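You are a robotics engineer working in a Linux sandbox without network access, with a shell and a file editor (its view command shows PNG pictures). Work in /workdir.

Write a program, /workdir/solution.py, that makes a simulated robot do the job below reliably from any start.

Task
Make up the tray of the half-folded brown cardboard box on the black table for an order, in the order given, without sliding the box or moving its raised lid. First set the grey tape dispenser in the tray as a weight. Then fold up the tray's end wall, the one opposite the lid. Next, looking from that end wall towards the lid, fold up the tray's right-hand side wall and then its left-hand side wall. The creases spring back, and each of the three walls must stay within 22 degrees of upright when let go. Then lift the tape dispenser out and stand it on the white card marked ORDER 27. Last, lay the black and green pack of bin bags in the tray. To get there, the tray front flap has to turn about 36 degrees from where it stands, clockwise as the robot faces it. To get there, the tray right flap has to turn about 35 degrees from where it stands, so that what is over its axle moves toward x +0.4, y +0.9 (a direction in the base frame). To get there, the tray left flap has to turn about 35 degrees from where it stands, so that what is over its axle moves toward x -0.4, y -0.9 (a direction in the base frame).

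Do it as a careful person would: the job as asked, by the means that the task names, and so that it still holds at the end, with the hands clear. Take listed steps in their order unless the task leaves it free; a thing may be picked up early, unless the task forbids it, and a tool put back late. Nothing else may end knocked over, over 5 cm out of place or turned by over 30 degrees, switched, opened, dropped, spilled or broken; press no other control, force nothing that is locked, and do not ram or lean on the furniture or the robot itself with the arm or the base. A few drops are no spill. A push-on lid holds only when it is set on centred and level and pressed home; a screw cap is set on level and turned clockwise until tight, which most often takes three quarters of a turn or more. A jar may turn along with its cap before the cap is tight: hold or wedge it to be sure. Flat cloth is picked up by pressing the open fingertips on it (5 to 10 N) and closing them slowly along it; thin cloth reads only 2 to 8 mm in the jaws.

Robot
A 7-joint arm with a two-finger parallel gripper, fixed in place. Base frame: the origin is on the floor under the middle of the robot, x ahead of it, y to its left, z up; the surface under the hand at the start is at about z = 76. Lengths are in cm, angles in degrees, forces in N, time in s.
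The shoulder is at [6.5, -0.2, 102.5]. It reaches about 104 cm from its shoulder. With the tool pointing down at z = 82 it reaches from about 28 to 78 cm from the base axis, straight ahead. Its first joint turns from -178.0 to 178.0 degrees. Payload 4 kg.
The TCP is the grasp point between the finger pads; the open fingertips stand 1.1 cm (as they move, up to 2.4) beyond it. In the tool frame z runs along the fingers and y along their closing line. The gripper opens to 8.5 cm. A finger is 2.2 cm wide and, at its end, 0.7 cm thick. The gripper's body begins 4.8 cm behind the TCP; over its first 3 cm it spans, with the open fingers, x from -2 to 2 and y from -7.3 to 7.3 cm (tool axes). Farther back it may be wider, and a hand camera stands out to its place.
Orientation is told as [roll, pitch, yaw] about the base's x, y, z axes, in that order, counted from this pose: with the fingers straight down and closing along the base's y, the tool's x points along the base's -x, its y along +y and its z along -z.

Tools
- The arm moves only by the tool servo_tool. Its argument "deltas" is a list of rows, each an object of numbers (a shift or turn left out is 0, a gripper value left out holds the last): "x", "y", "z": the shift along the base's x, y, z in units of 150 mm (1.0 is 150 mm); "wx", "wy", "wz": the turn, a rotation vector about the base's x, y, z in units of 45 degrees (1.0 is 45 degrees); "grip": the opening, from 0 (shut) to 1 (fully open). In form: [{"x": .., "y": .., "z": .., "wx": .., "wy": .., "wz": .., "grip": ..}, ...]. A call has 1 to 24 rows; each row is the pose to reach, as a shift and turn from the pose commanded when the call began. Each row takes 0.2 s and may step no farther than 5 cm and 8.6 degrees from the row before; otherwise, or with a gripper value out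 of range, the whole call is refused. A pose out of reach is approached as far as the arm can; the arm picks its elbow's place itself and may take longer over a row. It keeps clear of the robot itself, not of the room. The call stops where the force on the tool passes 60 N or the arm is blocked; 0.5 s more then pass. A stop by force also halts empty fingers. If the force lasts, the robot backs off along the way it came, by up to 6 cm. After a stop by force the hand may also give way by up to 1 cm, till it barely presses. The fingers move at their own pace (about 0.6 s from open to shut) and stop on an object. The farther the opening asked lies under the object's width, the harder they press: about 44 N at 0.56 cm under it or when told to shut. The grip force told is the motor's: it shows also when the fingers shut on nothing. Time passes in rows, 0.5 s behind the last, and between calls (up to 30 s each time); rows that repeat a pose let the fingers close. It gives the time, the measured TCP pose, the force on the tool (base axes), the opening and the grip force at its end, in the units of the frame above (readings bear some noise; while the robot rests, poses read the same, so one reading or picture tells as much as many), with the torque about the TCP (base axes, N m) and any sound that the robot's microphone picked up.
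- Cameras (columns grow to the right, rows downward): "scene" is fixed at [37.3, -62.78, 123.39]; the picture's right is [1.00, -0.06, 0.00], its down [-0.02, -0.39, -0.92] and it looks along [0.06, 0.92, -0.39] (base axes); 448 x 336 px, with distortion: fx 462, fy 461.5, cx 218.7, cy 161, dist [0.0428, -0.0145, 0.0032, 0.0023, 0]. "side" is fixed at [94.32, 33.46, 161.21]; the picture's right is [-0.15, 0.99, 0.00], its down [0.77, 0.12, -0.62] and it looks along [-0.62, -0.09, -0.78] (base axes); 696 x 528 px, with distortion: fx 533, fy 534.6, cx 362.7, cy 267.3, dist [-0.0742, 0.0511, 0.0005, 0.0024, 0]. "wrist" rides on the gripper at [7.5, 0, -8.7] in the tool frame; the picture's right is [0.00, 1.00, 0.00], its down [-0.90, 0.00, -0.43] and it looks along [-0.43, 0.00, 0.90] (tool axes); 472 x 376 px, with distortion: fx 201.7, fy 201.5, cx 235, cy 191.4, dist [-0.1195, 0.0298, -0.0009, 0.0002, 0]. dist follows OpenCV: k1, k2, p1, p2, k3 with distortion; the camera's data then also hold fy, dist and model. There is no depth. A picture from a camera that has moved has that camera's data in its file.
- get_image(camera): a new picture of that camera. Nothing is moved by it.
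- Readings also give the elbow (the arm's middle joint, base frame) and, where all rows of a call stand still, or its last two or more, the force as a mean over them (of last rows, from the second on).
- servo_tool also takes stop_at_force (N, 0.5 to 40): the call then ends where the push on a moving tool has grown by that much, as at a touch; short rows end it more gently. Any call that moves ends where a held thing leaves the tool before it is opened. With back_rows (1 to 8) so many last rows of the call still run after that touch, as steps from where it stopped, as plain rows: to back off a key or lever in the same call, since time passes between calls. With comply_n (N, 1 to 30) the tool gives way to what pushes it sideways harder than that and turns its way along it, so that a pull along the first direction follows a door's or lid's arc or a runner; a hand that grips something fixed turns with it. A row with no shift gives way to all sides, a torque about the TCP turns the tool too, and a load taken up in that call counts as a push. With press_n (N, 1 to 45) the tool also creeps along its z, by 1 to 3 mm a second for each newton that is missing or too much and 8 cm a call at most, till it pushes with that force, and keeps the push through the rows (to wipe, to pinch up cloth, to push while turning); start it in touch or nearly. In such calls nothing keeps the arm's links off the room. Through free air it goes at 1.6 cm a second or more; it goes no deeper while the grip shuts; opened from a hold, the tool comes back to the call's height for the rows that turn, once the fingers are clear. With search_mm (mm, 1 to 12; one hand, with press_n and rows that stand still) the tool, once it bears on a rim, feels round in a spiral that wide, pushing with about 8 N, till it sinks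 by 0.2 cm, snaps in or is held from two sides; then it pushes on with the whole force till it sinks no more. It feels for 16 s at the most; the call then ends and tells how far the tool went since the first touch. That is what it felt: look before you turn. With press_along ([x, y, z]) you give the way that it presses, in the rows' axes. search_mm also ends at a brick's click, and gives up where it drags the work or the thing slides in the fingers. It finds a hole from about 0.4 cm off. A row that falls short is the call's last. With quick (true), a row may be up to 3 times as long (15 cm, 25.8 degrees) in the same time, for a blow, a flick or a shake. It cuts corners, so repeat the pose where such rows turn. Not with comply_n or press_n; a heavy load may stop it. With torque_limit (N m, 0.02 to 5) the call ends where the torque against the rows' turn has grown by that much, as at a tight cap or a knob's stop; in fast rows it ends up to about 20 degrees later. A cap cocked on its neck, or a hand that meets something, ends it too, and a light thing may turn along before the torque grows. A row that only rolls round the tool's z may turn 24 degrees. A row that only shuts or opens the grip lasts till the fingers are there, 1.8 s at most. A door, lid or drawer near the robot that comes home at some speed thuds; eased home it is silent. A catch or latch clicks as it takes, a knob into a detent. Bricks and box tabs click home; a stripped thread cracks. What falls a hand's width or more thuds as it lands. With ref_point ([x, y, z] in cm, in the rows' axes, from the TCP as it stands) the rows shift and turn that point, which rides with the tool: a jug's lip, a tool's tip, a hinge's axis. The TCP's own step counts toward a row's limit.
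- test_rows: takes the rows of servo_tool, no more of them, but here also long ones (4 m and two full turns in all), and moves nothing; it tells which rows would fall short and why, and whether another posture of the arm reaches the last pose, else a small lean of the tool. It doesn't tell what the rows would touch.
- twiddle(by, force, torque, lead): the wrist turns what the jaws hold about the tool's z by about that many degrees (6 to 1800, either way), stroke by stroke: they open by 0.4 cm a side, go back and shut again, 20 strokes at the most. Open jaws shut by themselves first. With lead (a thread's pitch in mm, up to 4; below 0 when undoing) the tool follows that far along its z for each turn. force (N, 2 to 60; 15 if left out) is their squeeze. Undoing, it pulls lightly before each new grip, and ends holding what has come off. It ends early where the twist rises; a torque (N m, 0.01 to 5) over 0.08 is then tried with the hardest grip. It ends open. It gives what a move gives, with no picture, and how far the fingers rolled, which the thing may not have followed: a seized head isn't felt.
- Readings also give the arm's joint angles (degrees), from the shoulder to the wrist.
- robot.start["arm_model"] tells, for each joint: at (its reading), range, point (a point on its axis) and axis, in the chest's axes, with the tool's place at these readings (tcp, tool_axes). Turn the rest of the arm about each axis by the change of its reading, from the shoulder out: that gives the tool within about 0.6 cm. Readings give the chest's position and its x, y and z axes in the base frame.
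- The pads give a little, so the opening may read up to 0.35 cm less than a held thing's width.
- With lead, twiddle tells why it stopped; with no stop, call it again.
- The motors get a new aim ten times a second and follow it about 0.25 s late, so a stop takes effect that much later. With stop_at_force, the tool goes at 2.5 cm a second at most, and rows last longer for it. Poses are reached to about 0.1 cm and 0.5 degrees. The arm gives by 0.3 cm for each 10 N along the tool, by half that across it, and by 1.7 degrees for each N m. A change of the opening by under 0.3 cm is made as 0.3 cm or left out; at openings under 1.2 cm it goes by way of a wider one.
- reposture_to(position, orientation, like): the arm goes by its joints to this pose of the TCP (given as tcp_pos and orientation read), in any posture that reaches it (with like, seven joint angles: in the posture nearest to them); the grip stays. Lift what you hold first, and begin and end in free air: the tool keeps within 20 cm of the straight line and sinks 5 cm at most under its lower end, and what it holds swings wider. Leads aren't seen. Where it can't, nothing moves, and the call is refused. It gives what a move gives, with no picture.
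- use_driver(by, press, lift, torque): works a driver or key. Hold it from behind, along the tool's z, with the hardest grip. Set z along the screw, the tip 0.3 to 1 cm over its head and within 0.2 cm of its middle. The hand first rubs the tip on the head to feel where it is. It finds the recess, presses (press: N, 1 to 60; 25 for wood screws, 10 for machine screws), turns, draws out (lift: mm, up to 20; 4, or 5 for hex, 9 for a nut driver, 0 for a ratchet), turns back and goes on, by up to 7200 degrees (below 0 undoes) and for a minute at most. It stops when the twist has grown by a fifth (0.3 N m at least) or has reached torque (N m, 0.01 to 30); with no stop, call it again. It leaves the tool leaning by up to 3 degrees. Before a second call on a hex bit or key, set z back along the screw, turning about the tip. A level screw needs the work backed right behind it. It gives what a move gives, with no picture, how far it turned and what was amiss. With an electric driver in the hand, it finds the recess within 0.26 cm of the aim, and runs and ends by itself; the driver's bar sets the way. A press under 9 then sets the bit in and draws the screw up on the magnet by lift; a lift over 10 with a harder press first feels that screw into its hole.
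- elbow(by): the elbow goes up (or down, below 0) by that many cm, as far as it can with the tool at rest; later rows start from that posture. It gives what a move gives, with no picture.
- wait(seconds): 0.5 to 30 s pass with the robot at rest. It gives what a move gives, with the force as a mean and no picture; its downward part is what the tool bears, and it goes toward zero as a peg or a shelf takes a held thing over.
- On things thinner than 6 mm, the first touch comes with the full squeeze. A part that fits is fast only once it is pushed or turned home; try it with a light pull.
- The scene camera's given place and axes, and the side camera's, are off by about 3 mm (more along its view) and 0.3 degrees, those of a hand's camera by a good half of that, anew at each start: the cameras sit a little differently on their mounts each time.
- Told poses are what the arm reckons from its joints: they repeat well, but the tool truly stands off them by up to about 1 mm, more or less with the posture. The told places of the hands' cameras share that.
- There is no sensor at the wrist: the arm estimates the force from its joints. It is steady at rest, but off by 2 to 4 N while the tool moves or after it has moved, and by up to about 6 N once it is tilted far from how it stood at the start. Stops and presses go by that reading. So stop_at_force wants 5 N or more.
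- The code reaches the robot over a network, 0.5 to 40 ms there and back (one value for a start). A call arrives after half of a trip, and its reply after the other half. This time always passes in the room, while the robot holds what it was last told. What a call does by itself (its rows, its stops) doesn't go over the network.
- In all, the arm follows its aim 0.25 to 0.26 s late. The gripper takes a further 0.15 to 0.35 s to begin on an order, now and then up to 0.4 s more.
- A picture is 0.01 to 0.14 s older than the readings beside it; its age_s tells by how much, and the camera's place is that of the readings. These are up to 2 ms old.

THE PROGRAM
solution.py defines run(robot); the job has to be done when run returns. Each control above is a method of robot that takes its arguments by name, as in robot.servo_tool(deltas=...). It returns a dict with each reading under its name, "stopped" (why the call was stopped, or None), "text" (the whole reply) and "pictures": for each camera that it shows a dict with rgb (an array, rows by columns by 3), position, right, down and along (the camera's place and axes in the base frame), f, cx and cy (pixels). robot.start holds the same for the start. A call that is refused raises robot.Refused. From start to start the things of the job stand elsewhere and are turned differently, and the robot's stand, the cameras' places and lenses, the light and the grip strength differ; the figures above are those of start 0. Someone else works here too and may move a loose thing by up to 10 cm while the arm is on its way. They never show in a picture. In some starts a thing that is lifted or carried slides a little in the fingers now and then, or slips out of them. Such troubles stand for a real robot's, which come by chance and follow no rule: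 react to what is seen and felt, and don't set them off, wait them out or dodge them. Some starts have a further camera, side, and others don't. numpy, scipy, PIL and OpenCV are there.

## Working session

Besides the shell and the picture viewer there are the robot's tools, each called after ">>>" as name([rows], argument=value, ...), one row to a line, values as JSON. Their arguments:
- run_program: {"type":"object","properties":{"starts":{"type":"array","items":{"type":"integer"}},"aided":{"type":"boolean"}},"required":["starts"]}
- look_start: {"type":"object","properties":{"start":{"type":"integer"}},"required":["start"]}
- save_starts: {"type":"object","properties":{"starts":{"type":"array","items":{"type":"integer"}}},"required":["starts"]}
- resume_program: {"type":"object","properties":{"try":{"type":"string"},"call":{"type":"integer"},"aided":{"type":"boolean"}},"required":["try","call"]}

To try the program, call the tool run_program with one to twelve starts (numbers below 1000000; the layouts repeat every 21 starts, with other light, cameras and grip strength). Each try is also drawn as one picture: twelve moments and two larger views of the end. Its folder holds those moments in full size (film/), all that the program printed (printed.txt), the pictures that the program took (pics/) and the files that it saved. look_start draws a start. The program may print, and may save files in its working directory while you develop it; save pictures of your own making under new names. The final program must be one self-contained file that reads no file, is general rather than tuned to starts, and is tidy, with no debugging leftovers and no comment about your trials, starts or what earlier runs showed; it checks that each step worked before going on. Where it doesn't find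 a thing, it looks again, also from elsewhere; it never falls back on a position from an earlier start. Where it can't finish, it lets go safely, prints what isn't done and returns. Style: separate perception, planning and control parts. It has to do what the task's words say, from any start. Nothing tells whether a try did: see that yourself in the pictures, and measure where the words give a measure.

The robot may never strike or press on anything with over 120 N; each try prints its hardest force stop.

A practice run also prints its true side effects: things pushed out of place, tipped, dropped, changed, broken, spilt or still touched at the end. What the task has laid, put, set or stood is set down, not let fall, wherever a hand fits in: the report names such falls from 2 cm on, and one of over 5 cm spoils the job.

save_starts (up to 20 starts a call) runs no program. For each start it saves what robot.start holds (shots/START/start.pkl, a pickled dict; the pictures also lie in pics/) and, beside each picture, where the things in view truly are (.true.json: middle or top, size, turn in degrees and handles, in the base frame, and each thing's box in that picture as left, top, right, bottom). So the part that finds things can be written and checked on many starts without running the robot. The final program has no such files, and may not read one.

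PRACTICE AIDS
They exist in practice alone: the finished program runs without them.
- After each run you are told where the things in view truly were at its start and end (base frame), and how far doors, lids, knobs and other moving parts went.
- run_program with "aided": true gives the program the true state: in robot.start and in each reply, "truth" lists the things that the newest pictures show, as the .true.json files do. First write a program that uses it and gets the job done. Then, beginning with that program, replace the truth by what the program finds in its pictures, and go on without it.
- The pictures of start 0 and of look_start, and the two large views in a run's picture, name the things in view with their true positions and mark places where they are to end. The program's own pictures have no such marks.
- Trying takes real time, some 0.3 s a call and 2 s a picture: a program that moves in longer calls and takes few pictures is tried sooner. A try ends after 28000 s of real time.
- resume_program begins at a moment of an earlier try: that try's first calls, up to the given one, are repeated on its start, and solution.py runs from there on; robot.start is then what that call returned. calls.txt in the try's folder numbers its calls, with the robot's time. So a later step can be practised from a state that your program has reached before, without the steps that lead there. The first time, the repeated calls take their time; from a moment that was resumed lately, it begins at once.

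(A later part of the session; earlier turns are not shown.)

```bash
cd /workdir && cat dev/s0_head.py dev/s1_perception.py
```

```text
"""Make up the tray of a half-folded cardboard box and pack it.

The tape dispenser goes into the tray as a weight, the end wall and the two
side walls are folded up, the dispenser goes onto the order card and the pack
of bin bags into the tray.

Parts: shapes of the things, perception, planning, control, and the job.
Lengths are in cm and angles in degrees, in the robot's base frame unless a
thing's own frame is named.
"""
import copy
import itertools
from dataclasses import dataclass, replace
from functools import cached_property, partial

import cv2
import numpy as np
from scipy.spatial import cKDTree
from scipy.spatial.transform import Rotation

TABLE_Z = 76.0
UP = np.array([0.0, 0.0, 1.0])


def turn(axis, degrees):
    """The rotation matrix for a turn about a unit axis."""
    return Rotation.from_rotvec(np.asarray(axis, float) * degrees, degrees=True).as_matrix()


def heading(degrees):
    """The level unit vector with this bearing."""
    return np.array([np.cos(np.radians(degrees)), np.sin(np.radians(degrees)), 0.0])


def wrap(degrees, period=360.0):
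    return (degrees + period / 2) % period - period / 2


def square_grid(half_width, step):
    """Level offsets that fill a square."""
    steps = step * np.arange(-round(half_width / step), round(half_width / step) + 1)
    return np.array([(x, y, 0.0) for x in steps for y in steps])


class Mishap(Exception):
    """Something went wrong that another try may put right."""


class Failure(Exception):
    """The job cannot go on."""


# =============================================================================
# Shapes of the things
# =============================================================================

TABLE = (74, 83, 84)
BEIGE = (213, 201, 169)
BROWN = (160, 126, 94)
WHITE = (235, 235, 235)
GREY = (148, 151, 160)
SHADE = (92, 94, 98)
DARK = (60, 60, 61)
TAPE = (182, 173, 122)
GREEN = (66, 158, 80)
PRINT = (145, 145, 143)
YELLOW = (152, 140, 85)


class Shape:
    """Flat, convex, four-cornered faces, each with a colour for its front and its back."""

    def __init__(self, faces, roll=0.0):
        self.roll = roll    # how far the thing is turned over about its length
        self.corners = np.array([face[0] for face in faces], float)
        c = self.corners
        normals = np.cross(c[:, 2] - c[:, 0], c[:, 3] - c[:, 1])
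        self.normals = normals / np.linalg.norm(normals, axis=1, keepdims=True)
        self.inwards = np.cross(self.normals[:, None], np.roll(c, -1, axis=1) - c)
        shade = 0.72 + 0.28 * np.abs(self.normals[:, 2, None, None])
        self.colours = shade * np.array([(face[1], face[-1]) for face in faces], float)

    def cast(self, origin, rays):
        """How far each ray goes to the shape (inf if it misses), and the colour it meets."""
        facing = rays @ self.normals.T
        offset = np.sum(self.normals * (self.corners[:, 0] - origin), axis=1)
        length = offset / np.where(np.abs(facing) < 1e-9, 1e-9, facing)
        hit = length > 0
        for k in range(4):
            inwards = self.inwards[:, k]
            inside = np.sum(inwards * (origin - self.corners[:, k]), axis=1)
            hit &= inside + length * (rays @ inwards.T) >= 0
        length = np.where(hit, length, np.inf)
        rows, nearest = np.arange(len(rays)), length.argmin(axis=1)
        back = (facing[rows, nearest] > 0).astype(int)
        return length[rows, nearest], self.colours[nearest, back]

    @cached_property
    def cloud(self):
        """Points spread closely over the faces."""
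        points = []
        for a, b, c, d in self.corners:
            across, along = (int(np.linalg.norm(side) / 0.7) + 2 for side in (b - a, d - a))
            points.append(np.linspace(np.linspace(a, b, across), np.linspace(d, c, across), along).reshape(-1, 3))
        return np.vstack(points)


def band(profile, y0, y1, colour):
    """The faces swept by an (x, z) profile from y0 to y1."""
    return [([(a[0], y0, a[1]), (b[0], y0, b[1]), (b[0], y1, b[1]), (a[0], y1, a[1])], colour)
            for a, b in zip(profile, profile[1:])]


def dispenser_shape():
    """x runs from the cutter to the roll."""
    cheek = [(-7.4, 5.5), (-6.0, 5.5), (-4.8, 3.3), (-1.5, 3.3), (3.3, 5.5), (6.2, 4.0), (7.4, 2.2)]
    roll = [(2.8 + 3.1 * np.cos(a), 4.2 + 3.1 * np.sin(a)) for a in np.radians([-20, 20, 60, 105])]
    faces = band([(-7.4, 0), (-7.4, 5.5), (-5.9, 5.5)], -2.9, 2.9, GREY)
    faces += band([(7.4, 0), (7.4, 2.2), (6.3, 2.2)], -2.9, 2.9, GREY)
    faces += band([(-5.9, 5.5), (-5.9, 1.5), (6.3, 1.5)], -2.85, 2.85, SHADE)
    faces += band([(1.3, 4.4), (1.8, 5.7), (3.6, 5.7), (4.1, 4.4)], -2.1, 2.1, DARK)
    faces += band(roll + [(-6.7, 5.6)], -1.0, 1.0, TAPE)
    for side in (-1, 1):
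        faces += band(cheek, 2.0 * side, 2.9 * side, GREY)
        y = 2.9 * side
        faces += [([(a[0], y, 0), (b[0], y, 0), (b[0], y, b[1]), (a[0], y, a[1])][::-side], GREY, SHADE)
                  for a, b in zip(cheek, cheek[1:])]
        faces += [([(x, side, z) for x, z in roll], TAPE),
                  ([(x, side, z) for x, z in (roll[3], (0.0, 5.0), (0.3, 3.0), roll[0])], TAPE)]
    return Shape(faces)


PACK_AXIS = 2.65    # its height


def pack_shape(roll):
    """A round pack along x with flat sealed ends, rolled about its axis by `roll`."""
    def arc(*angles):
        return [(2.55 * np.sin(a), 2.55 * np.cos(a)) for a in np.radians(angles)]

    text = [(-7.4, -5.7, DARK), (-5.7, 1.7, PRINT)]
    prints = [(arc(-90, -62), [(-7.4, 7.4, DARK)]),
              (arc(-62, -10), text + [(1.7, 3.1, DARK), (3.1, 6.3, YELLOW), (6.3, 7.4, DARK)]),
              (arc(-10, 16), text + [(1.7, 7.4, DARK)]),
              (arc(16, 30), [(-7.4, 7.4, DARK)]),
              (arc(30, 60), [(-7.4, 7.4, GREEN)]),
              (arc(60, 90), [(-7.4, 7.4, GREEN)]),
              ([(-2.55, 0.02), (1.2, 0.02)], [(-9.3, 9.3, DARK)]),
              ([(1.2, 0.02), (2.55, 0.02)], [(-9.3, 9.3, GREEN)])]
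    faces = [(np.array([(x0, *a), (x1, *a), (x1, *b), (x0, *b)]) @ turn((1, 0, 0), roll + half).T + PACK_AXIS * UP,
              colour) for half in (0, 180) for (a, b), spans in prints for x0, x1, colour in spans]
    return Shape(faces, roll)


def card_shape():
    return Shape(band([(-6.35, 0.2), (6.35, 0.2)], -3.8, 3.8, WHITE))


@dataclass(frozen=True)
class Wall:
    """A wall of the tray in the box's frame: x points to the lid, y to the left."""
    name: str
    bearing: float      # of the level direction out of the tray
    crease: float       # how far the crease is from the tray's middle
    height: float
    rim: tuple          # the straight stretches of the top edge, along the crease

    def point(self, along, up, angle):
        """A point of the wall when it is folded `angle` up from flat."""
        out = self.crease + up * np.cos(np.radians(angle))
        return (heading(self.bearing) * out + heading(self.bearing + 90) * along
                + UP * (0.1 + up * np.sin(np.radians(angle))))


WALLS = (Wall("end wall", 180.0, 11.65, 5.75, ((-10.0, -2.6), (2.6, 10.0))),
         Wall("right-hand wall", -90.0, 10.6, 5.6, ((-7.3, 8.2),)),
         Wall("left-hand wall", 90.0, 10.6, 5.6, ((-8.2, 7.3),)))
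HALF_FOLDED = (54.0, 55.0, 55.0)
TRAY_FLOOR = 0.2
# The raised lid's left-hand side: the foot and top of its back, the top and foot of its rim.
LID_SIDE = np.array([(17.9, 11.4, 0.1), (21.05, 11.4, 22.8), (15.6, 13.1, 24.6), (12.2, 13.1, 0.6)])
LID_TOP = 25.3


def box_shape(angles):
    """The box with its walls at these angles. A face's front is the inside of the box."""
    left, right = LID_SIDE, LID_SIDE * (1, -1, 1)
    brim = np.array([(15.6, 11.2, LID_TOP), (15.6, -11.2, LID_TOP)])
    faces = [[(-11.65, -10.6, 0.2), (17.9, -10.6, 0.2), (17.9, 10.6, 0.2), (-11.65, 10.6, 0.2)],
             [right[0], right[1], left[1], left[0]], left, right[::-1],
             [left[1], right[1], brim[1], brim[0]]]
    for wall, angle in zip(WALLS, angles):
        low, high = {180.0: (-10.3, 10.3), -90.0: (-11.2, 9.0), 90.0: (-9.0, 11.2)}[wall.bearing]
        half = max(-low, high)
        faces.append([wall.point(half, 0, angle), wall.point(-half, 0, angle),
                      wall.point(low, wall.height, angle), wall.point(high, wall.height, angle)])
    return Shape([(corners, BEIGE, BROWN) for corners in faces])


@dataclass(frozen=True)
class Kind:
    """A sort of thing: its looks, its size and the scale of the detail that shows it."""
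    name: str
    shapes: tuple       # the ways in which it may look
    size: tuple
    grain: float
    period: float = 360.0


BOX = Kind("box", (box_shape(HALF_FOLDED),), (23.3, 21.2, 5.8), 2.4)
CARD = Kind("order card", (card_shape(),), (12.7, 7.6, 0.2), 1.0, 180.0)
DISPENSER = Kind("tape dispenser", (dispenser_shape(),), (15.0, 5.8, 7.2), 0.8)
PACK = Kind("pack of bin bags", tuple(pack_shape(r) for r in range(-90, 90, 15)), (19.0, 5.0, 5.2), 0.9)


@dataclass(frozen=True, eq=False)
class Thing:
    """A thing at a place: `position` is the middle of its underside."""
    kind: Kind
    shape: Shape
    position: np.ndarray
    yaw: float
    score: float = 0.0
    angles: tuple = HALF_FOLDED

    @property
    def axes(self):
        return turn(UP, self.yaw)

    def to_base(self, points):
        return self.position + np.asarray(points, float) @ self.axes.T

    def to_own(self, points):
        return (np.asarray(points, float) - self.position) @ self.axes

    def cast(self, origin, rays):
        return self.shape.cast(self.to_own(origin), rays @ self.axes)

    def with_angles(self, angles):
        return replace(self, angles=tuple(angles), shape=box_shape(angles))

    def footprint(self):
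        half = np.array(self.kind.size) / 2
        return self.to_base([half * (x, y, 0) for x in (-1, 1) for y in (-1, 1)])

    def abreast_of(self, other):
        """This thing, slid along its own length till its middle is beside that of `other`."""
        return replace(self, position=self.to_base((self.to_own(other.position)[0], 0, 0)))

    def shift_from(self, other):
        """How far, at the most, a point of this thing is from where it was in `other`."""
        turned = np.radians(abs(wrap(self.yaw - other.yaw, 180.0)))
        return np.linalg.norm((self.position - other.position)[:2]) + turned * self.kind.size[0] / 2


# =============================================================================
# Perception
# =============================================================================

# What the open gripper hides of the wrist picture, in the camera's normalised coordinates.
GRIPPER_OUTLINE = np.array([(-1.3, 0.70), (-0.85, 0.37), (-0.68, 0.40), (-0.43, 0.12), (-0.31, 0.12),
                            (-0.31, 0.27), (-0.39, 0.50), (-0.25, 0.59), (0.25, 0.59), (0.39, 0.50),
                            (0.31, 0.27), (0.31, 0.12), (0.45, 0.12), (0.68, 0.40), (0.85, 0.37),
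                            (1.3, 0.70), (1.3, 1.2), (-1.3, 1.2)])
FINGERTIP_ROW = 0.12
SURE = {BOX: 0.40, CARD: 0.65, DISPENSER: 0.52, PACK: 0.48}     # the least scores of true matches


def colour_features(rgb, most_green):
    """Lightness, warmth and greenness; the last two hardly change with the shading."""
    red, green, blue = np.moveaxis(np.asarray(rgb, np.float32), -1, 0)
    total = red + green + blue + 45.0
    return np.stack([0.2 * np.log(total), 1.8 * (red - blue) / total,
                     most_green * np.tanh(1.2 * (2 * green - red - blue) / total / most_green)], axis=-1)


def colour_cast(picture):
    """The light's colour, from the gripper's neutral black at the foot of a wrist picture."""
    black = np.asarray(picture["rgb"][-24:-4], np.float32).reshape(-1, 3) + 2.0
    black = black[black.sum(axis=1) <= np.percentile(black.sum(axis=1), 75)].mean(axis=0)
    return np.clip(black / black.mean(), 0.8, 1.25)


class View:
    """One picture of the wrist camera, and which of its pixels may be used."""

    def __init__(self, picture, cast, gap):
        self.origin = np.array(picture["position"], float)
        self.axes = np.array([picture["right"], picture["down"], picture["along"]], float)
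        self.focal = np.array([picture["f"], picture.get("fy", picture["f"])], float)
        self.centre = np.array([picture["cx"], picture["cy"]], float)
        self.dist = np.array(picture.get("dist", np.zeros(5)), float)
        rgb = np.asarray(picture["rgb"], np.float32)
        tinted = np.clip((215 - rgb.min(axis=-1, keepdims=True)) / 40, 0, 1)    # burnt-out whites bear no cast
        self.rgb = (rgb / cast ** tinted).astype(np.float32)
        self.most_green, self._blurred = 10.0, {}
        self.usable = np.zeros(rgb.shape[:2], np.uint8)
        self.usable[3:-3, 3:-3] = 1
        if gap > 8.0:
            cv2.fillPoly(self.usable, [(GRIPPER_OUTLINE * self.focal + self.centre).round().astype(np.int32)], 0)
        else:
            self.usable[int(FINGERTIP_ROW * self.focal[1] + self.centre[1]):] = 0

    def muted(self):
        """The same view, with strong green counting no more than other contrasts do."""
        other = copy.copy(self)
        other.most_green, other._blurred = 0.25, {}
        return other

    def without(self, *things):
        """The same view with the pixels of these things left out."""
        height, width = self.usable.shape
        pixels = np.stack(np.meshgrid(np.arange(1.5, width, 4), np.arange(1.5, height, 4)), axis=-1)
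        flat = cv2.undistortPoints(((pixels - self.centre) / self.focal).reshape(-1, 1, 2), np.eye(3), self.dist)
        rays = np.c_[flat[:, 0], np.ones(len(flat))] @ self.axes
        covered = np.zeros(len(rays), bool)
        for thing in things:
            if thing:
                covered |= np.isfinite(thing.cast(self.origin, rays)[0])
        covered = cv2.resize(covered.reshape(pixels.shape[:2]).astype(np.uint8), (width, height))
        other = copy.copy(self)
        other.usable = self.usable * (1 - cv2.dilate(covered, np.ones((7, 7), np.uint8)))
        return other

    def project(self, points):
        """The pixels of points; what is behind the camera or far off its axis lands outside."""
        x, y, z = np.moveaxis(((points - self.origin) @ self.axes.T).astype(np.float32), -1, 0)
        k1, k2, p1, p2, k3 = (float(k) for k in self.dist)
        x, y = x / np.maximum(z, 0.01), y / np.maximum(z, 0.01)
        r2 = np.minimum(x * x + y * y, 3.5)
        scale = 1 + r2 * (k1 + r2 * (k2 + r2 * k3))
        xd = x * scale + 2 * p1 * x * y + p2 * (r2 + 2 * x * x)
        yd = y * scale + 2 * p2 * x * y + p1 * (r2 + 2 * y * y)
        pixels = np.stack([xd, yd], axis=-1) * self.focal + self.centre
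        return np.where(((z > 1) & (r2 < 3.5))[..., None], pixels, -100).astype(np.float32)

    def pixels_per_cm(self, point):
        return self.focal[0] / np.linalg.norm(point - self.origin)

    def read(self, pixels, blur):
        """The features at a 2-D array of pixels, blurred by so many pixels, and their usability."""
        level = int(round(2 * np.log2(max(blur, 0.5))))
< truncated lines 343-344 >
...nBlur(self.rgb, (0, 0), 2 ** (level / 2)),
                                                   self.most_green)
        return (cv2.remap(self._blurred[level], pixels, None, cv2.INTER_LINEAR),
                cv2.remap(self.usable, pixels, None, cv2.INTER_NEAREST).astype(np.float32))


class Template:
    """How a thing and a rim of ground round it look from one view, as points in its own frame."""

    def __init__(self, view, thing, ground, spacing):
        corners = thing.to_base(thing.shape.corners.reshape(-1, 3))
        middle = (corners.min(axis=0) + corners.max(axis=0)) / 2
        distance = np.linalg.norm(middle - view.origin)
        along = (middle - view.origin) / distance
        right = np.cross(along, view.axes[1])
        right /= np.linalg.norm(right)
        plane = np.array([right, np.cross(along, right)])
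        seen = corners - view.origin
        outline = seen @ plane.T * (distance / np.maximum(seen @ along, 0.4 * distance))[:, None]
        rim = max(1, round(1.6 * thing.kind.grain / spacing))
        steps = [np.arange(low - (rim + 0.37) * spacing, high + rim * spacing, spacing)
                 for low, high in zip(outline.min(axis=0), outline.max(axis=0))]
        grid = np.stack(np.meshgrid(*steps), axis=-1)
        rays = along * distance + grid.reshape(-1, 2) @ plane
        length, colours = thing.cast(view.origin, rays)
        hit = np.isfinite(length)
        near = cv2.dilate(hit.reshape(grid.shape[:2]).astype(np.uint8), np.ones((3, 3), np.uint8), iterations=rim)
        keep = near.ravel() > 0
        length = np.where(hit, length, (thing.position[2] - view.origin[2]) / np.minimum(rays[:, 2], -0.1))
        self.points = thing.to_own(view.origin + rays[keep] * length[keep, None])
        self.features = colour_features(np.where(hit[:, None], colours, ground)[keep], view.most_green)
        self.blur = 0.5 * spacing * view.pixels_per_cm(middle)
        self.view = view

    def scores(self, positions, yaw):
        """The correlation with the picture at each position, less where much is hidden."""
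        points = self.points @ turn(UP, yaw).T + positions[:, None]
        seen, weight = self.view.read(self.view.project(points), self.blur)
        count = weight.sum(axis=1) + 1e-6
        seen = seen * weight[..., None]
        seen_sum, own_sum = np.einsum("pnc->pc", seen), weight @ self.features
        both = np.einsum("pnc,nc->p", seen, self.features) - (seen_sum * own_sum).sum(axis=1) / count
        seen_spread = np.einsum("pnc,pnc->p", seen, seen) - (seen_sum ** 2).sum(axis=1) / count
        own_spread = weight @ (self.features ** 2).sum(axis=1) - (own_sum ** 2).sum(axis=1) / count
        tint = ((seen_sum - own_sum)[:, 1:] ** 2).sum(axis=1) / count
        seen_spread = np.maximum(seen_spread, 0) + 0.5 * tint + count * 0.02 ** 2
        own_spread = np.maximum(own_spread, 0) + count * 0.02 ** 2
        correlation = both / (0.5 * np.sqrt(seen_spread * own_spread) + 0.25 * (seen_spread + own_spread))
        return correlation * np.clip(count / len(self.points) / 0.5, 0, 1)


def score_of(thing):
    return thing.score


def refine(view, thing, ground):
    """Slide and turn a thing to where it matches the picture best."""
    for share in (1.0, 0.5, 0.25, 0.12):
        step = share * thing.kind.grain
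        template = Template(view, thing, ground, max(share, 0.45) * thing.kind.grain)
        for _ in range(4):
            positions = thing.position + square_grid(2 * step, step)
            yaws = thing.yaw + np.degrees(2.5 * step / thing.kind.size[0]) * np.arange(-1, 2)
            scores = np.array([template.scores(positions, yaw) for yaw in yaws])
            i, j = np.unravel_index(scores.argmax(), scores.shape)
            thing = replace(thing, position=positions[j], yaw=wrap(yaws[i]), score=float(scores[i, j]))
            if (i, j) == (1, len(positions) // 2):
                break
    return thing


def best_look(view, thing, ground):
    """Refine a thing in the one of its looks that suits the picture best.

    The pack's green band marks it out but lies anywhere across it, so it is placed in a muted view.
    """
    if len(thing.kind.shapes) == 1:
        return refine(view, thing, ground)
    muted = view.muted()
    positions = thing.to_base([(x, y, 0) for x in np.arange(-3, 3.1, 0.75) for y in np.arange(-4, 4.1, 0.4)])
    looks = []
    for shape, half_turn in itertools.product(thing.kind.shapes, (0, 180)):
        look = replace(thing, shape=shape, yaw=thing.yaw + half_turn)
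        scores = Template(muted, look, ground, 0.8 * thing.kind.grain).scores(positions, look.yaw)
        looks.append(replace(look, position=positions[scores.argmax()], score=float(scores.max())))
    best = max((refine(muted, look, ground) for look in sorted(looks, key=score_of)[-4:]), key=score_of)
    scores = Template(view, best, ground, 0.5 * best.kind.grain).scores(best.position[None], best.yaw)
    return replace(best, score=float(scores[0]))


def search(view, kind, middle, radius, ground, allowed, shapes=None):
    """The best match for a kind of thing, in any yaw, within a square round `middle`."""
    step = 1.5 * kind.grain
    tile = min(radius, 14.0)
    shapes = shapes or kind.shapes[len(kind.shapes) // 6::4]
    found = []
    for centre in middle + square_grid(radius - tile, 2 * tile):
        positions = centre + square_grid(tile, step)
        shown = view.read(view.project(positions[None] + UP * kind.size[2] / 2), 0)[1][0] > 0
        positions = positions[shown & allowed(positions)]
        if not len(positions):
            continue
        for shape, yaw in itertools.product(shapes, np.arange(0, kind.period, 15.0)):
            thing = Thing(kind, shape, positions.mean(axis=0), yaw)
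            scores = Template(view, thing, ground, 1.2 * kind.grain).scores(positions, yaw)
            found.append(replace(thing, position=positions[scores.argmax()], score=float(scores.max())))
    distinct = []
    for thing in sorted(found, key=score_of, reverse=True):
        if len(distinct) < 5 and all(np.linalg.norm(thing.position - other.position) > 3 * step
                                     or abs(wrap(thing.yaw - other.yaw, kind.period)) > 35 for other in distinct):
            distinct.append(thing)
    refined = [refine(view, thing, ground) for thing in distinct]
    return best_look(view, max(refined, key=score_of), ground) if refined else None


class Edges:
    """Points on straight edges of the box, each with the picture's direction across its edge."""

    def __init__(self, view, box, lines, hide=True):
        starts, ends = np.array(lines, float).transpose(1, 0, 2)
        share = np.linspace(0.04, 0.96, 16)[None, :, None]
        points = (starts[:, None] + share * (ends - starts)[:, None]).reshape(-1, 3)
        ahead = points + np.repeat(ends - starts, share.size, axis=0) * 0.02
        rays = box.to_base(points) - view.origin
        free = box.cast(view.origin, rays)[0] > 1 - 0.6 / np.linalg.norm(rays, axis=1)
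        keep = free if hide else np.ones(len(points), bool)
        along = view.project(box.to_base(ahead[keep])) - view.project(box.to_base(points[keep]))
        self.across = along[:, ::-1] * (1, -1) / (np.linalg.norm(along, axis=1, keepdims=True) + 1e-6)
        self.points, self.view = points[keep], view

    def profiles(self, points, width):
        """The features on one side of, on, and on the other side of each point, and their usability."""
        pixels = self.view.project(points)
        reads = [self.view.read((pixels + side * width * self.across).astype(np.float32), 0.45 * width)
                 for side in (-1, 0, 1)]
        return reads[0][0], reads[1][0], reads[2][0], reads[0][1] * reads[2][1]

    def scores(self, positions, yaw, width):
        """How much of the edges shows as a step or a dark line, for the box at each position."""
        before, on, after, weight = self.profiles(self.points @ turn(UP, yaw).T + positions[:, None], width)
        step = np.linalg.norm(after - before, axis=-1)
        line = np.maximum(np.minimum(before[..., 0], after[..., 0]) - on[..., 0], 0)
        strength = step + 6 * line
        return (weight * strength / (strength + 0.06)).sum(axis=1) / (weight.sum(axis=1) + 15)


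def rim_lines(wall, angle):
    return [(wall.point(a, wall.height, angle), wall.point(b, wall.height, angle)) for a, b in wall.rim]


def box_edges(view, box, unknown):
    """The edges that tell the box's place: all but those of the walls whose angles are unknown.

    The crease of a folded wall is left out too, as it lies in that wall's shadow.
    """
    left, right = LID_SIDE, LID_SIDE * (1, -1, 1)
    lines = [((x, y, TRAY_FLOOR), (x, 0, TRAY_FLOOR)) for x in (11.65, 17.8) for y in (-10, 10)]
    lines += [(left[2], left[3]), (right[2], right[3])]
    for wall, angle in zip(WALLS, box.angles):
        if wall not in unknown:
            lines += rim_lines(wall, angle)
            if angle < 65:
                lines += [(wall.point(end, 0.1, 90), wall.point(0, 0.1, 90)) for end in (-10, 10)]
    return Edges(view, box, lines)


def fit_box(view, box, unknown, pull):
    """Place the box exactly by its edges; its height takes up the camera's error along its view.

    Each cm away from where it was thought to be costs `pull` of the score.
    """
    edges = box_edges(view, box, unknown)
    if len(edges.points) < 40:
        return replace(box, score=0.0)
    start, scale = box.position, view.pixels_per_cm(box.position)
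    heights = TABLE_Z + np.arange(-0.75, 0.8, 0.15)
    for half_width, step, yaw_step, turns in ((1.8, 0.2, 0.8, 6), (0.4, 0.1, 0.3, 2), (0.15, 0.05, 0.15, 2)):
        positions = box.position + square_grid(half_width, step)
        if step < 0.2:
            positions = np.array([(x, y, z) for x, y, _ in positions for z in heights])
        yaws = box.yaw + yaw_step * np.arange(-turns, turns + 1)
        scores = np.array([edges.scores(positions, yaw, max(1.5, 1.5 * step * scale)) for yaw in yaws])
        merits = scores - pull * np.linalg.norm((positions - start)[:, :2], axis=1)
        i, j = np.unravel_index(merits.argmax(), merits.shape)
        box = replace(box, position=positions[j], yaw=wrap(yaws[i]), score=float(scores[i, j]))
    return box


def wall_angle(view, box, wall):
    """A wall's angle from where its rim shows, seen from over the tray; None if it does not show."""
    camera = box.to_own(view.origin)
    edge_on = np.degrees(np.arctan2(camera[2], camera @ heading(wall.bearing) - wall.crease))
    angles = np.arange(45.0, min(edge_on, 130.0), 0.5)
    if not len(angles):
        return None
    edges = Edges(view, box, rim_lines(wall, 80.0), hide=False)
    offsets = np.array([wall.point(0, wall.height, a) - wall.point(0, wall.height, 80.0) for a in angles])
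    points = box.to_base(edges.points + offsets[:, None])
    before, _, after, weight = edges.profiles(points, 1.5)
    outwards = view.project(points + 0.3 * heading(box.yaw + wall.bearing)) - view.project(points)
    drop = (before - after)[..., :2].sum(axis=-1) * np.sign((outwards * edges.across).sum(axis=-1))
    scores = (weight * drop / (np.abs(drop) + 0.25)).sum(axis=1) / (weight.sum(axis=1) + 3)
    return float(angles[scores.argmax()]) if scores.max() > 0.15 else None


def on_table(point):
    return np.array([point[0], point[1], TABLE_Z])


def within_reach(positions):
    distance = np.hypot(positions[:, 0], positions[:, 1])
    return (distance > 25) & (distance < 100) & (positions[:, 0] > 0)


def may_be_tray(view, positions):
    """Which places are in reach and pale round about, like the tray's floor; a closed box is brown."""
    lightness = view.rgb.sum(axis=-1)
    ring = positions[:, None] + np.array([7.5 * heading(bearing) for bearing in range(0, 360, 45)])
    pale = cv2.remap(lightness, view.project(ring), None, cv2.INTER_NEAREST) > 0.6 * np.percentile(lightness, 98)
    return within_reach(positions) & (pale.sum(axis=1) >= 3)


def in_tray(box, positions):
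    x, y, _ = box.to_own(positions).T
    return (x > -11) & (x < 16) & (np.abs(y) < 10)


def shows_plainly(view, thing):
    template = Template(view, thing, TABLE, thing.kind.grain)
    return template.scores(thing.position + square_grid(1.0, 0.5), thing.yaw).max() > 0.6


def find_box(view, known, middle, radius, unknown=()):
    """The box near `middle`, placed by its edges and scored by them; None if it is not there.

    Its edges repeat, so a new place has to fit clearly better than the last one.
    """
    view = view.without(known.get(DISPENSER), known.get(PACK))
    last = known.get(BOX)
    angles = last.angles if last else HALF_FOLDED
    rough = search(view, BOX, on_table(middle), radius, TABLE, partial(may_be_tray, view), (box_shape(angles),))
    fresh = fit_box(view, rough.with_angles(angles), unknown, 0.0) if rough and rough.score > 0.4 else None
    if not last:
        return fresh
    same = fit_box(view, last, unknown, 0.04)
    return fresh if fresh and fresh.score > same.score + 0.08 else same


def find(view, kind, known, middle, radius):
    """The best match for a thing near `middle`, on the table or in the tray, or None.

    `known` holds the things as they were last seen, by kind.
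    """
    if kind is BOX:
        return find_box(view, known, middle, radius)
    box, last = known.get(BOX), known.get(kind)
    others = [thing for other, thing in known.items() if other not in (kind, BOX)
              and (other is not CARD or shows_plainly(view, thing))]
    view = view.without(*others)

    def outside(positions):
        return within_reach(positions) & ~(in_tray(box, positions) if box else np.False_)

    places = [(view.without(box), TABLE, on_table(middle), radius, outside)]
    if box and kind is not CARD and np.linalg.norm((box.position - middle)[:2]) < radius + 12:
        places.append((view, BEIGE, on_table(box.position) + TRAY_FLOOR * UP, 13.0, partial(in_tray, box)))
    found = []
    for part, ground, centre, reach, allowed in places:
        found.append(search(part, kind, centre, reach, ground, allowed))
        if last and allowed(last.position[None])[0]:
            found.append(best_look(part, last, ground))
    return max(filter(None, found), key=score_of, default=None)


def is_match(thing, last=None):
    """Whether a find can be trusted; less is asked of one at the place where the thing last was."""
    if not thing:
        return False
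    return thing.score > SURE[thing.kind] - (0.12 if last and thing.shift_from(last) < 1.5 else 0.0)


def likeliest(matches, box):
    """The best of the matches from several views.

    It counts for a match that other views agree with it, and that it lies near the box of the job.
    """
    def merit(thing):
        agreeing = sum(thing.shift_from(other) < 4.0 for other in matches)
        return thing.score + 0.08 * agreeing - (0.003 * thing.shift_from(box) if box else 0.0)

    return max(matches, key=merit)
```

```bash
cd /workdir && cat dev/s2_planning.py dev/s3_control.py
```

```text
# =============================================================================
# Planning
# =============================================================================
# A pose of the tool is an array [x, y, z, yaw, roll, lean]. With all three angles
# at zero the fingers point straight down and close along the base's y. Lean tips
# the hand about its closing line and roll about the length of what it holds, so
# a held thing stays level while only the yaw changes.

FINGERS_DOWN = np.diag([-1.0, 1.0, -1.0])
SHOULDER = np.array([6.0, 0.0, 102.5])
HAND_LENGTH = 30.9          # from the wrist's centre to the TCP
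ARM_LENGTH = 73.3           # from the shoulder to the wrist's centre, stretched
TWIST_LIMIT = 170.0         # of the last joint, either way
FULL_GAP = 8.5
SHUT_TIP = 2.4              # how far the shut fingertips stand beyond the TCP
FINGER_HALF = 1.05          # from between the shut fingers to the middle of a wall that they touch
WRIST_CAMERA = np.array([7.5, 0.0, -8.7])
SIGHT_LINE = np.array([-0.28, 0.0, 0.96])   # in which the wrist camera sees most, in tool axes

SURVEY_Z = 114.0
GRASP_HEIGHT = 3.0
CARRY_HEIGHT = 9.0          # of a carried thing's underside
PUSH_HEIGHT = 4.2           # of the fingertips on a wall
SPRING_BACK = 17.5          # of a crease that is let go
LOW_WALL = 50.0             # under this angle a wall's rim may be too low for upright fingers
CLEAR = 2.0                 # the room to keep round the hand where there is a choice
TOUCHING = -0.5             # the room at which the hand would touch, as its spheres are generous
LEANS = (0, 8, -8, 15, -15, 22, -22, 30, -30)
ROLLS = (0, 12, -12, 24, -24)


def tool_axes(poses):
    return Rotation.from_euler("ZXY", poses[..., 3:], degrees=True).as_matrix() @ FINGERS_DOWN


def wrist_from_shoulder(poses):
    return poses[..., :3] - HAND_LENGTH * tool_axes(poses)[..., 2] - SHOULDER


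def arm_bearing(poses):
    wrist = wrist_from_shoulder(poses)
    return np.degrees(np.arctan2(wrist[..., 1], wrist[..., 0]))


def twist(poses):
    """About where the last joint stands with the elbow up."""
    return poses[..., 3] - arm_bearing(poses) + 180.0


def make_pose(position, yaw, roll=0.0, lean=0.0):
    """A pose whose yaw is so counted that no way to it leads over the last joint's end stop."""
    pose = np.array([*position, yaw, roll, lean], float)
    pose[3] += wrap(twist(pose)) - twist(pose)
    return pose


def pose_with(tool_point, point, yaw, roll=0.0, lean=0.0):
    """The pose that brings a point of the tool to a point in the room."""
    return make_pose(point - tool_axes(np.array([*point, yaw, roll, lean])) @ tool_point, yaw, roll, lean)


def shifted(pose, offsets):
    """The pose moved by one offset, or by each of several."""
    offsets = np.asarray(offsets, float)
    return pose + np.concatenate([offsets, np.zeros_like(offsets)], axis=-1)


def reachable(poses, reserve=1.0):
    wrist = wrist_from_shoulder(poses)
    return ((np.linalg.norm(wrist, axis=-1) < ARM_LENGTH - reserve)
            & (np.linalg.norm(wrist[..., :2], axis=-1) > 20 + reserve)
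            & (np.abs(twist(poses)) < TWIST_LIMIT - 12 * reserve))


def outreach(poses):
    return np.linalg.norm(poses[..., :2] - SHOULDER[:2], axis=-1)


def span(steps):
    """About how far the hand's outer parts move in steps from pose to pose."""
    return np.linalg.norm(steps * (1, 1, 1, 0.15, 0.4, 0.4), axis=-1)


def hand_spheres(gap):
    """Rows [x, y, z, radius], in tool axes, that cover the hand at this opening."""
    opened = gap / FULL_GAP
    tip = SHUT_TIP - 1.3 * opened ** 2
    spheres = [(8.3, 0, -9.8, 2.6), (5, 0, -12, 2.2), (-5, 0, -9.3, 2.3), (0, 0, -12, 4.3), (0, 0, -15, 4.3)]
    spheres += [(0, 0, z, 4.8) for z in (-19, -23, -27, -31)]
    for side in (-1, 1):
        spheres += [(0, side * (gap / 2 + 0.3), tip - 1.0, 1.0), (0, side * (gap / 2 + 0.7), tip - 3.0, 1.3),
                    (0, side * (3.0 + 2.4 * opened), -4.0, 1.7), (0, side * (4.3 + 0.9 * opened), -6.3, 2.1),
                    (0, side * 2.5, -8, 2.7), (5.6, side * 2.8, -16.5, 2.2)]
    return np.array(spheres, float)


def loaded_spheres(thing, hold):
    """The spheres of the hand, and of a thing that it grips in the pose `hold`."""
    length, width, height = thing.kind.size
    points = [(x, y, z) for x in np.linspace(-length / 2, length / 2, 9)
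              for y in (-width / 2, 0, width / 2) for z in (0, height / 2)]
    points = (thing.to_base(points) - hold[:3]) @ tool_axes(hold)
    return np.vstack([hand_spheres(width), np.c_[points, np.full(len(points), 0.3)]])


class Room:
    """The things that the hand has to keep clear of, but for what lies flat on the table."""

    def __init__(self, things):
        clouds = [thing.to_base(thing.shape.cloud[thing.shape.cloud[:, 2] > 1.0]) for thing in things]
        self.tree = cKDTree(np.vstack([SHOULDER] + clouds))

    def clearance(self, poses, spheres):
        """The least room round the spheres in each pose, counted up to a little over CLEAR."""
        flat = poses.reshape(-1, 6)
        centres = flat[:, None, :3] + spheres[:, :3] @ tool_axes(flat).transpose(0, 2, 1)
        distances = self.tree.query(centres, distance_upper_bound=8.0)[0] - spheres[:, 3]
        return np.minimum(distances.min(axis=1), CLEAR + 1.0).reshape(poses.shape[:-1])

    def best_leg(self, start, ends, spheres):
        """Of straight legs from a pose, the roomiest short one: its end and its least room."""
        room = self.clearance(np.linspace(start, ends, 7), spheres)
        merit = room.mean(axis=0) - 0.08 * span(ends - ends.mean(axis=0)) - 100 * ~reachable(ends)
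        best = merit.argmax()
        return ends[best], room[:, best].min() if reachable(ends[best]) else -np.inf


def plan_path(room, start, goal, spheres, rise_cost):
    """The corners of a clear way to a pose: straight if that will do, else with the least detour.

    Detours away from the robot count as long, for little is known of what stands there.
    """
    first, last = room.clearance(np.array([start, goal]), spheres)
    offsets = np.vstack([square_grid(24, 4) + rise * UP for rise in (0, 4, 10, 18, 26)])
    paths = np.vstack([np.stack(np.broadcast_arrays(start, shifted(start + a * (goal - start), offsets),
                                                    shifted(start + b * (goal - start), offsets), goal), axis=1)
                       for a, b in ((0.5, 0.5), (0.25, 0.75), (0, 0.5), (0.5, 1), (0, 1))])
    costs = (span(np.diff(paths, axis=1)).sum(axis=1) + rise_cost * np.tile(offsets[:, 2], 5)
             + 3 * outreach(paths).max(axis=1))
    for path in itertools.chain([np.array([start, goal])], paths[costs.argsort()]):
        poses = np.vstack([np.linspace(a, b, int(span(b - a) / 1.2) + 2) for a, b in zip(path, path[1:])])
        needed = np.minimum(np.minimum(first + 0.2 * span(poses - start), last + 0.2 * span(poses - goal)), CLEAR)
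        if reachable(poses, 0.0).all() and (room.clearance(poses, spheres) > needed - 0.3).all():
            return [b for a, b in zip(path, path[1:]) if span(b - a) > 0.01]
    raise Mishap("there is no clear way for the hand")


def survey_pose(bearing):
    """High over the lid and near the robot, with the camera looking down and outwards."""
    return make_pose((*(SHOULDER + 42 * heading(bearing))[:2], SURVEY_Z), bearing + 180, lean=20)


def plan_view(room, now, thing):
    """A pose from which the wrist camera sees a thing well; the box, from over its tray."""
    distance, yaw_step = (31, 180) if thing.kind is BOX else (36, 20)
    poses = np.array([pose_with(WRIST_CAMERA + distance * SIGHT_LINE, thing.position, yaw, lean=lean)
                      for yaw in thing.yaw + np.arange(0, 360, yaw_step) for lean in LEANS])
    costs = 0.5 * np.abs(poses[:, 5]) - 10 * room.clearance(poses, hand_spheres(FULL_GAP))
    if thing.kind is BOX:
        costs += 0.2 * np.abs(wrap(poses[:, 3] - thing.yaw))
    else:
        costs += 0.03 * np.abs(poses[:, 3] - now[3]) + 2 * np.maximum(outreach(poses) - 50, 0)
    costs[~reachable(poses)] = np.inf
    if np.isinf(costs.min()):
        raise Mishap(f"the {thing.kind.name} is out of reach")
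    return poses[costs.argmin()]


@dataclass(frozen=True, eq=False)
class Access:
    """The way to a thing where it stands: open by `hover` and `near` to `hold`, loaded from there to `lifted`."""
    hover: np.ndarray
    near: np.ndarray
    hold: np.ndarray
    lifted: np.ndarray
    room: float


def plan_access(room, thing, hold):
    if not reachable(hold):
        return Access(hold, hold, hold, hold, -np.inf)
    back, hand = -tool_axes(hold)[:, 2], hand_spheres(FULL_GAP)
    over_top = back / back[2] * (thing.kind.size[2] + 2.0 - GRASP_HEIGHT)
    near, low = room.best_leg(hold, shifted(hold, over_top + np.arange(-4, 5, 2)[:, None] * heading(hold[3])), hand)
    hover, high = room.best_leg(near, shifted(near, 8 * back + square_grid(4, 2)), hand)
    lifted, loaded = room.best_leg(hold, shifted(hold, CARRY_HEIGHT * UP + square_grid(3, 1.5)),
                                   loaded_spheres(thing, hold))
    return Access(hover, near, hold, lifted, min(low, high, loaded + 1.0))


def access_cost(access, now):
    if access.room < TOUCHING:
        return np.inf
    return 0.01 * abs(access.hold[3] - now[3]) + 3 * max(CLEAR - access.room, 0.0) + 10 * max(0.8 - access.room, 0.0)


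def destination(thing, onto):
    """The thing as it is to stand: in line with the card or the tray, and about in its middle.

    The long pack goes a little towards the tray's open end, away from the end wall.
    """
    place = onto.to_base((0.8 if thing.kind is PACK else 0.0, 0.0, 0.0))
    return replace(thing, position=on_table(place) + TRAY_FLOOR * UP, yaw=onto.yaw)


def plan_placing(room, thing, hold, onto):
    """The access to a thing's destination for a hand that grips it in the pose `hold`."""
    accesses = []
    for half_turn in (0, 180):
        placed = replace(destination(thing, onto), yaw=onto.yaw + half_turn)
        pose = make_pose(placed.to_base(thing.to_own(hold[:3])), hold[3] + placed.yaw - thing.yaw, *hold[4:])
        accesses.append(plan_access(room, placed, pose))
    return min(accesses, key=lambda access: access_cost(access, hold))


def grasps(thing):
    """The poses in which a thing may be held, each after its cost, the plainest first.

    The pack, being round and light, may also be taken askew or off its middle.
    """
    rolls, offsets = (ROLLS, (0, -3, 3, -5.5, 5.5)) if thing.kind is PACK else ((0,), (0,))
    options = []
    for half_turn, lean, roll, along in itertools.product((0, 180), LEANS, rolls, offsets):
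        short = GRASP_HEIGHT - PACK_AXIS + 0.03 * abs(roll)     # keeps the lower finger off the ground
        hold = pose_with(short * UP, thing.to_base((along, 0, PACK_AXIS)), thing.yaw + half_turn, roll, lean)
        options.append((0.1 * abs(lean) + 0.2 * abs(roll) + 0.3 * along ** 2, hold))
    return sorted(options, key=lambda option: option[0])


def plan_picking(room, now, thing, onto):
    """The access to a thing, in a grasp in which it can also be set down on `onto`."""
    best, least = None, np.inf
    for cost, hold in grasps(thing):
        if cost >= least or room.clearance(hold, hand_spheres(FULL_GAP)) < TOUCHING:
            continue
        pick = plan_access(room, thing, hold)
        cost += access_cost(pick, now)
        if cost < least:
            cost += access_cost(plan_placing(room, thing, hold, onto), hold)
        if cost < least:
            best, least = pick, cost
    if not best:
        raise Mishap(f"there is no room or reach to move the {thing.kind.name}")
    return best


def push_stations(angle, rest):
    """How shut fingers push a wall that stands at `angle` so that it springs back to `rest`.

    Gives their slant and their tips' places (out from the crease, up), from over the wall on.
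    Inwards they rise with the wall's rim, which would catch on them if it had to slide up;
    a wall that lies low is first scooped up from under its rim.
    """
    past = rest + (SPRING_BACK if rest > angle else -SPRING_BACK)
    reached = PUSH_HEIGHT / np.tan(np.radians(past))
    if angle < LOW_WALL:
        slant, way = 40, [(8.0, 0.9), (4.6, 0.8), (3.8, 2.2), (reached + 0.5, PUSH_HEIGHT - 0.5)]
    elif rest > angle:
        slant, way = 0, [(FINGER_HALF + 5.0, PUSH_HEIGHT - 2.4), (FINGER_HALF + 1.0, PUSH_HEIGHT),
                         (reached + FINGER_HALF, PUSH_HEIGHT)]
    else:
        slant, way = 0, [(-4.0, PUSH_HEIGHT), (reached - FINGER_HALF, PUSH_HEIGHT)]
    start = way[0][0]
    return slant, [(start, 12.0), *way, (start, PUSH_HEIGHT), (start, 12.0)]


def plan_push(room, now, box, index, rest):
    """The poses in which the shut fingers push a wall, to leave it at the angle `rest`, and draw back."""
    wall, hand = WALLS[index], hand_spheres(0.0)
    bearing = box.yaw + wall.bearing
    slant, stations = push_stations(box.angles[index], rest)
    options = []
    for side, lean, along in itertools.product((-1, 1), LEANS, (0, -2.5, 2.5, -5.5, 5.5)):
        foot = on_table(box.position) + wall.crease * heading(bearing) + along * heading(bearing + 90)
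        poses = np.array([pose_with(SHUT_TIP * UP, foot + out * heading(bearing) + up * UP,
                                    bearing + 90 * side, slant * side, lean) for out, up in stations])
        if reachable(poses).all():
            least = min(room.clearance(poses, hand[hand[:, 2] < -3]).min(), room.clearance(poses[1], hand) + 1, CLEAR)
            options.append((0.1 * abs(lean) + 0.4 * abs(along) + 0.01 * abs(poses[0, 3] - now[3]) - 3 * least, poses))
    if not options:
        raise Mishap(f"the {wall.name} is out of reach")
    return min(options, key=lambda option: option[0])[1]


def plan_righting(room, now, pack):
    """The poses in which the hand comes down on a rolled pack, turns it back about its axis and leaves."""
    axis = pack.position + PACK_AXIS * UP
    options = []
    for half_turn, first, last in itertools.product((0, 180), ROLLS, ROLLS):
        stations = [(11.0, first, 0.0), (1.0, first, 0.0), (1.0, first, 0.4), (1.0, (first + last) / 2, 0.4),
                    (1.0, last, 0.4), (1.0, last, 0.1), (11.0, last, 0.1)]
        poses = np.array([pose_with(back * UP, axis + rise * UP, pack.yaw + half_turn, roll)
                          for back, roll, rise in stations])
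        if reachable(poses).all() and room.clearance(poses, hand_spheres(FULL_GAP)).min() > 0.5:
            left = pack.shape.roll + (first - last if half_turn else last - first)
            options.append((abs(left) + 0.1 * abs(first + last) + 0.01 * abs(poses[0, 3] - now[3]), poses))
    if not options:
        raise Mishap("there is no room to turn the pack")
    return min(options, key=lambda option: option[0])[1]


def lies_well(thing, onto):
    """Whether a thing is on the middle of the card, or wholly on the tray's floor."""
    if onto.kind is CARD:
        return bool(np.all(np.abs(onto.to_own(thing.position)[:2]) < (2.5, 1.5)))
    spare = 2.0 if thing.kind is DISPENSER else -0.5
    return bool(np.all(np.abs(onto.to_own(thing.footprint())[:, :2]) < np.array(BOX.size[:2]) / 2 - spare))


# =============================================================================
# Control
# =============================================================================

class Arm:
    """The robot's calls, in terms of poses."""

    def __init__(self, robot):
        self.robot, self.state = robot, robot.start
        self.held_width = None

    @property
    def pose(self):
        turned = Rotation.from_euler("xyz", self.state["orientation"], degrees=True)
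        return make_pose(self.state["tcp_pos"], *turned.as_euler("ZXY", degrees=True))

    @property
    def gap(self):
        return self.state["finger_gap"]

    def picture(self):
        return self.robot.get_image(camera="wrist")["pictures"]["wrist"]

    def move(self, goal, step=4.0, force=None):
        """Go straight to a pose by `step` a row. With `force`, end at such a push and return True."""
        start = self.pose
        count = int(max(np.linalg.norm((goal - start)[:3]) / step, np.linalg.norm((goal - start)[3:]) / 7.5)) + 1
        position, axes = start[:3], tool_axes(start)
        for poses in np.array_split(np.linspace(start, goal, count + 1)[1:], (count + 22) // 23):
            turns = Rotation.from_matrix(tool_axes(poses) @ axes.T).as_rotvec(degrees=True)
            rows = [dict(zip(("x", "y", "z", "wx", "wy", "wz"), row))
                    for row in np.c_[(poses[:, :3] - position) / 15, turns / 45].tolist()]
            self.state = self.robot.servo_tool(deltas=rows, **({"stop_at_force": force} if force else {}))
            self._check_hold()
            if self.state["stopped"]:
                if force:
                    return True
                raise Mishap(f"the arm was stopped: {self.state['stopped']}")
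            position, axes = poses[-1, :3], tool_axes(poses[-1])
        if span(goal - self.pose) > 1.5:
            raise Mishap("the arm fell short of its aim")
        return False

    def feel(self, goal, force):
        """Go slowly towards a pose; True if something is in the way.

        The force reading wanders, so a touch only counts when it comes twice at one place.
        """
        touched = None
        while self.move(goal, 0.5, force):
            if touched is not None and span(self.pose - touched) < 0.6:
                return True
            touched = self.pose
        return False

    def unwind(self, goal):
        """Go by the joints to a pose in free air, into the posture with the elbow up."""
        like = [float(angle) for angle in (arm_bearing(goal), 10, 0, 80, 0, 70, twist(goal))]
        orientation = Rotation.from_euler("ZXY", goal[3:], degrees=True).as_euler("xyz", degrees=True)
        self.state = self.robot.reposture_to(position=goal[:3].tolist(), orientation=orientation.tolist(), like=like)

    def shut(self):
        self.state = self.robot.servo_tool(deltas=[{"grip": 0.0}])

    def open(self):
        self.held_width = None
        if self.gap < FULL_GAP - 0.3:
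            self.state = self.robot.servo_tool(deltas=[{"grip": 1.0}])

    def grasp(self, width):
        self.shut()
        if abs(self.gap - width) > 0.8:
            raise Mishap("the fingers did not close on the thing")
        self.held_width = self.gap

    def _check_hold(self):
        if self.held_width and (self.gap < self.held_width - 1.0 or "left the tool" in (self.state["stopped"] or "")):
            self.held_width = None
            raise Mishap("the thing slipped out of the fingers")
```

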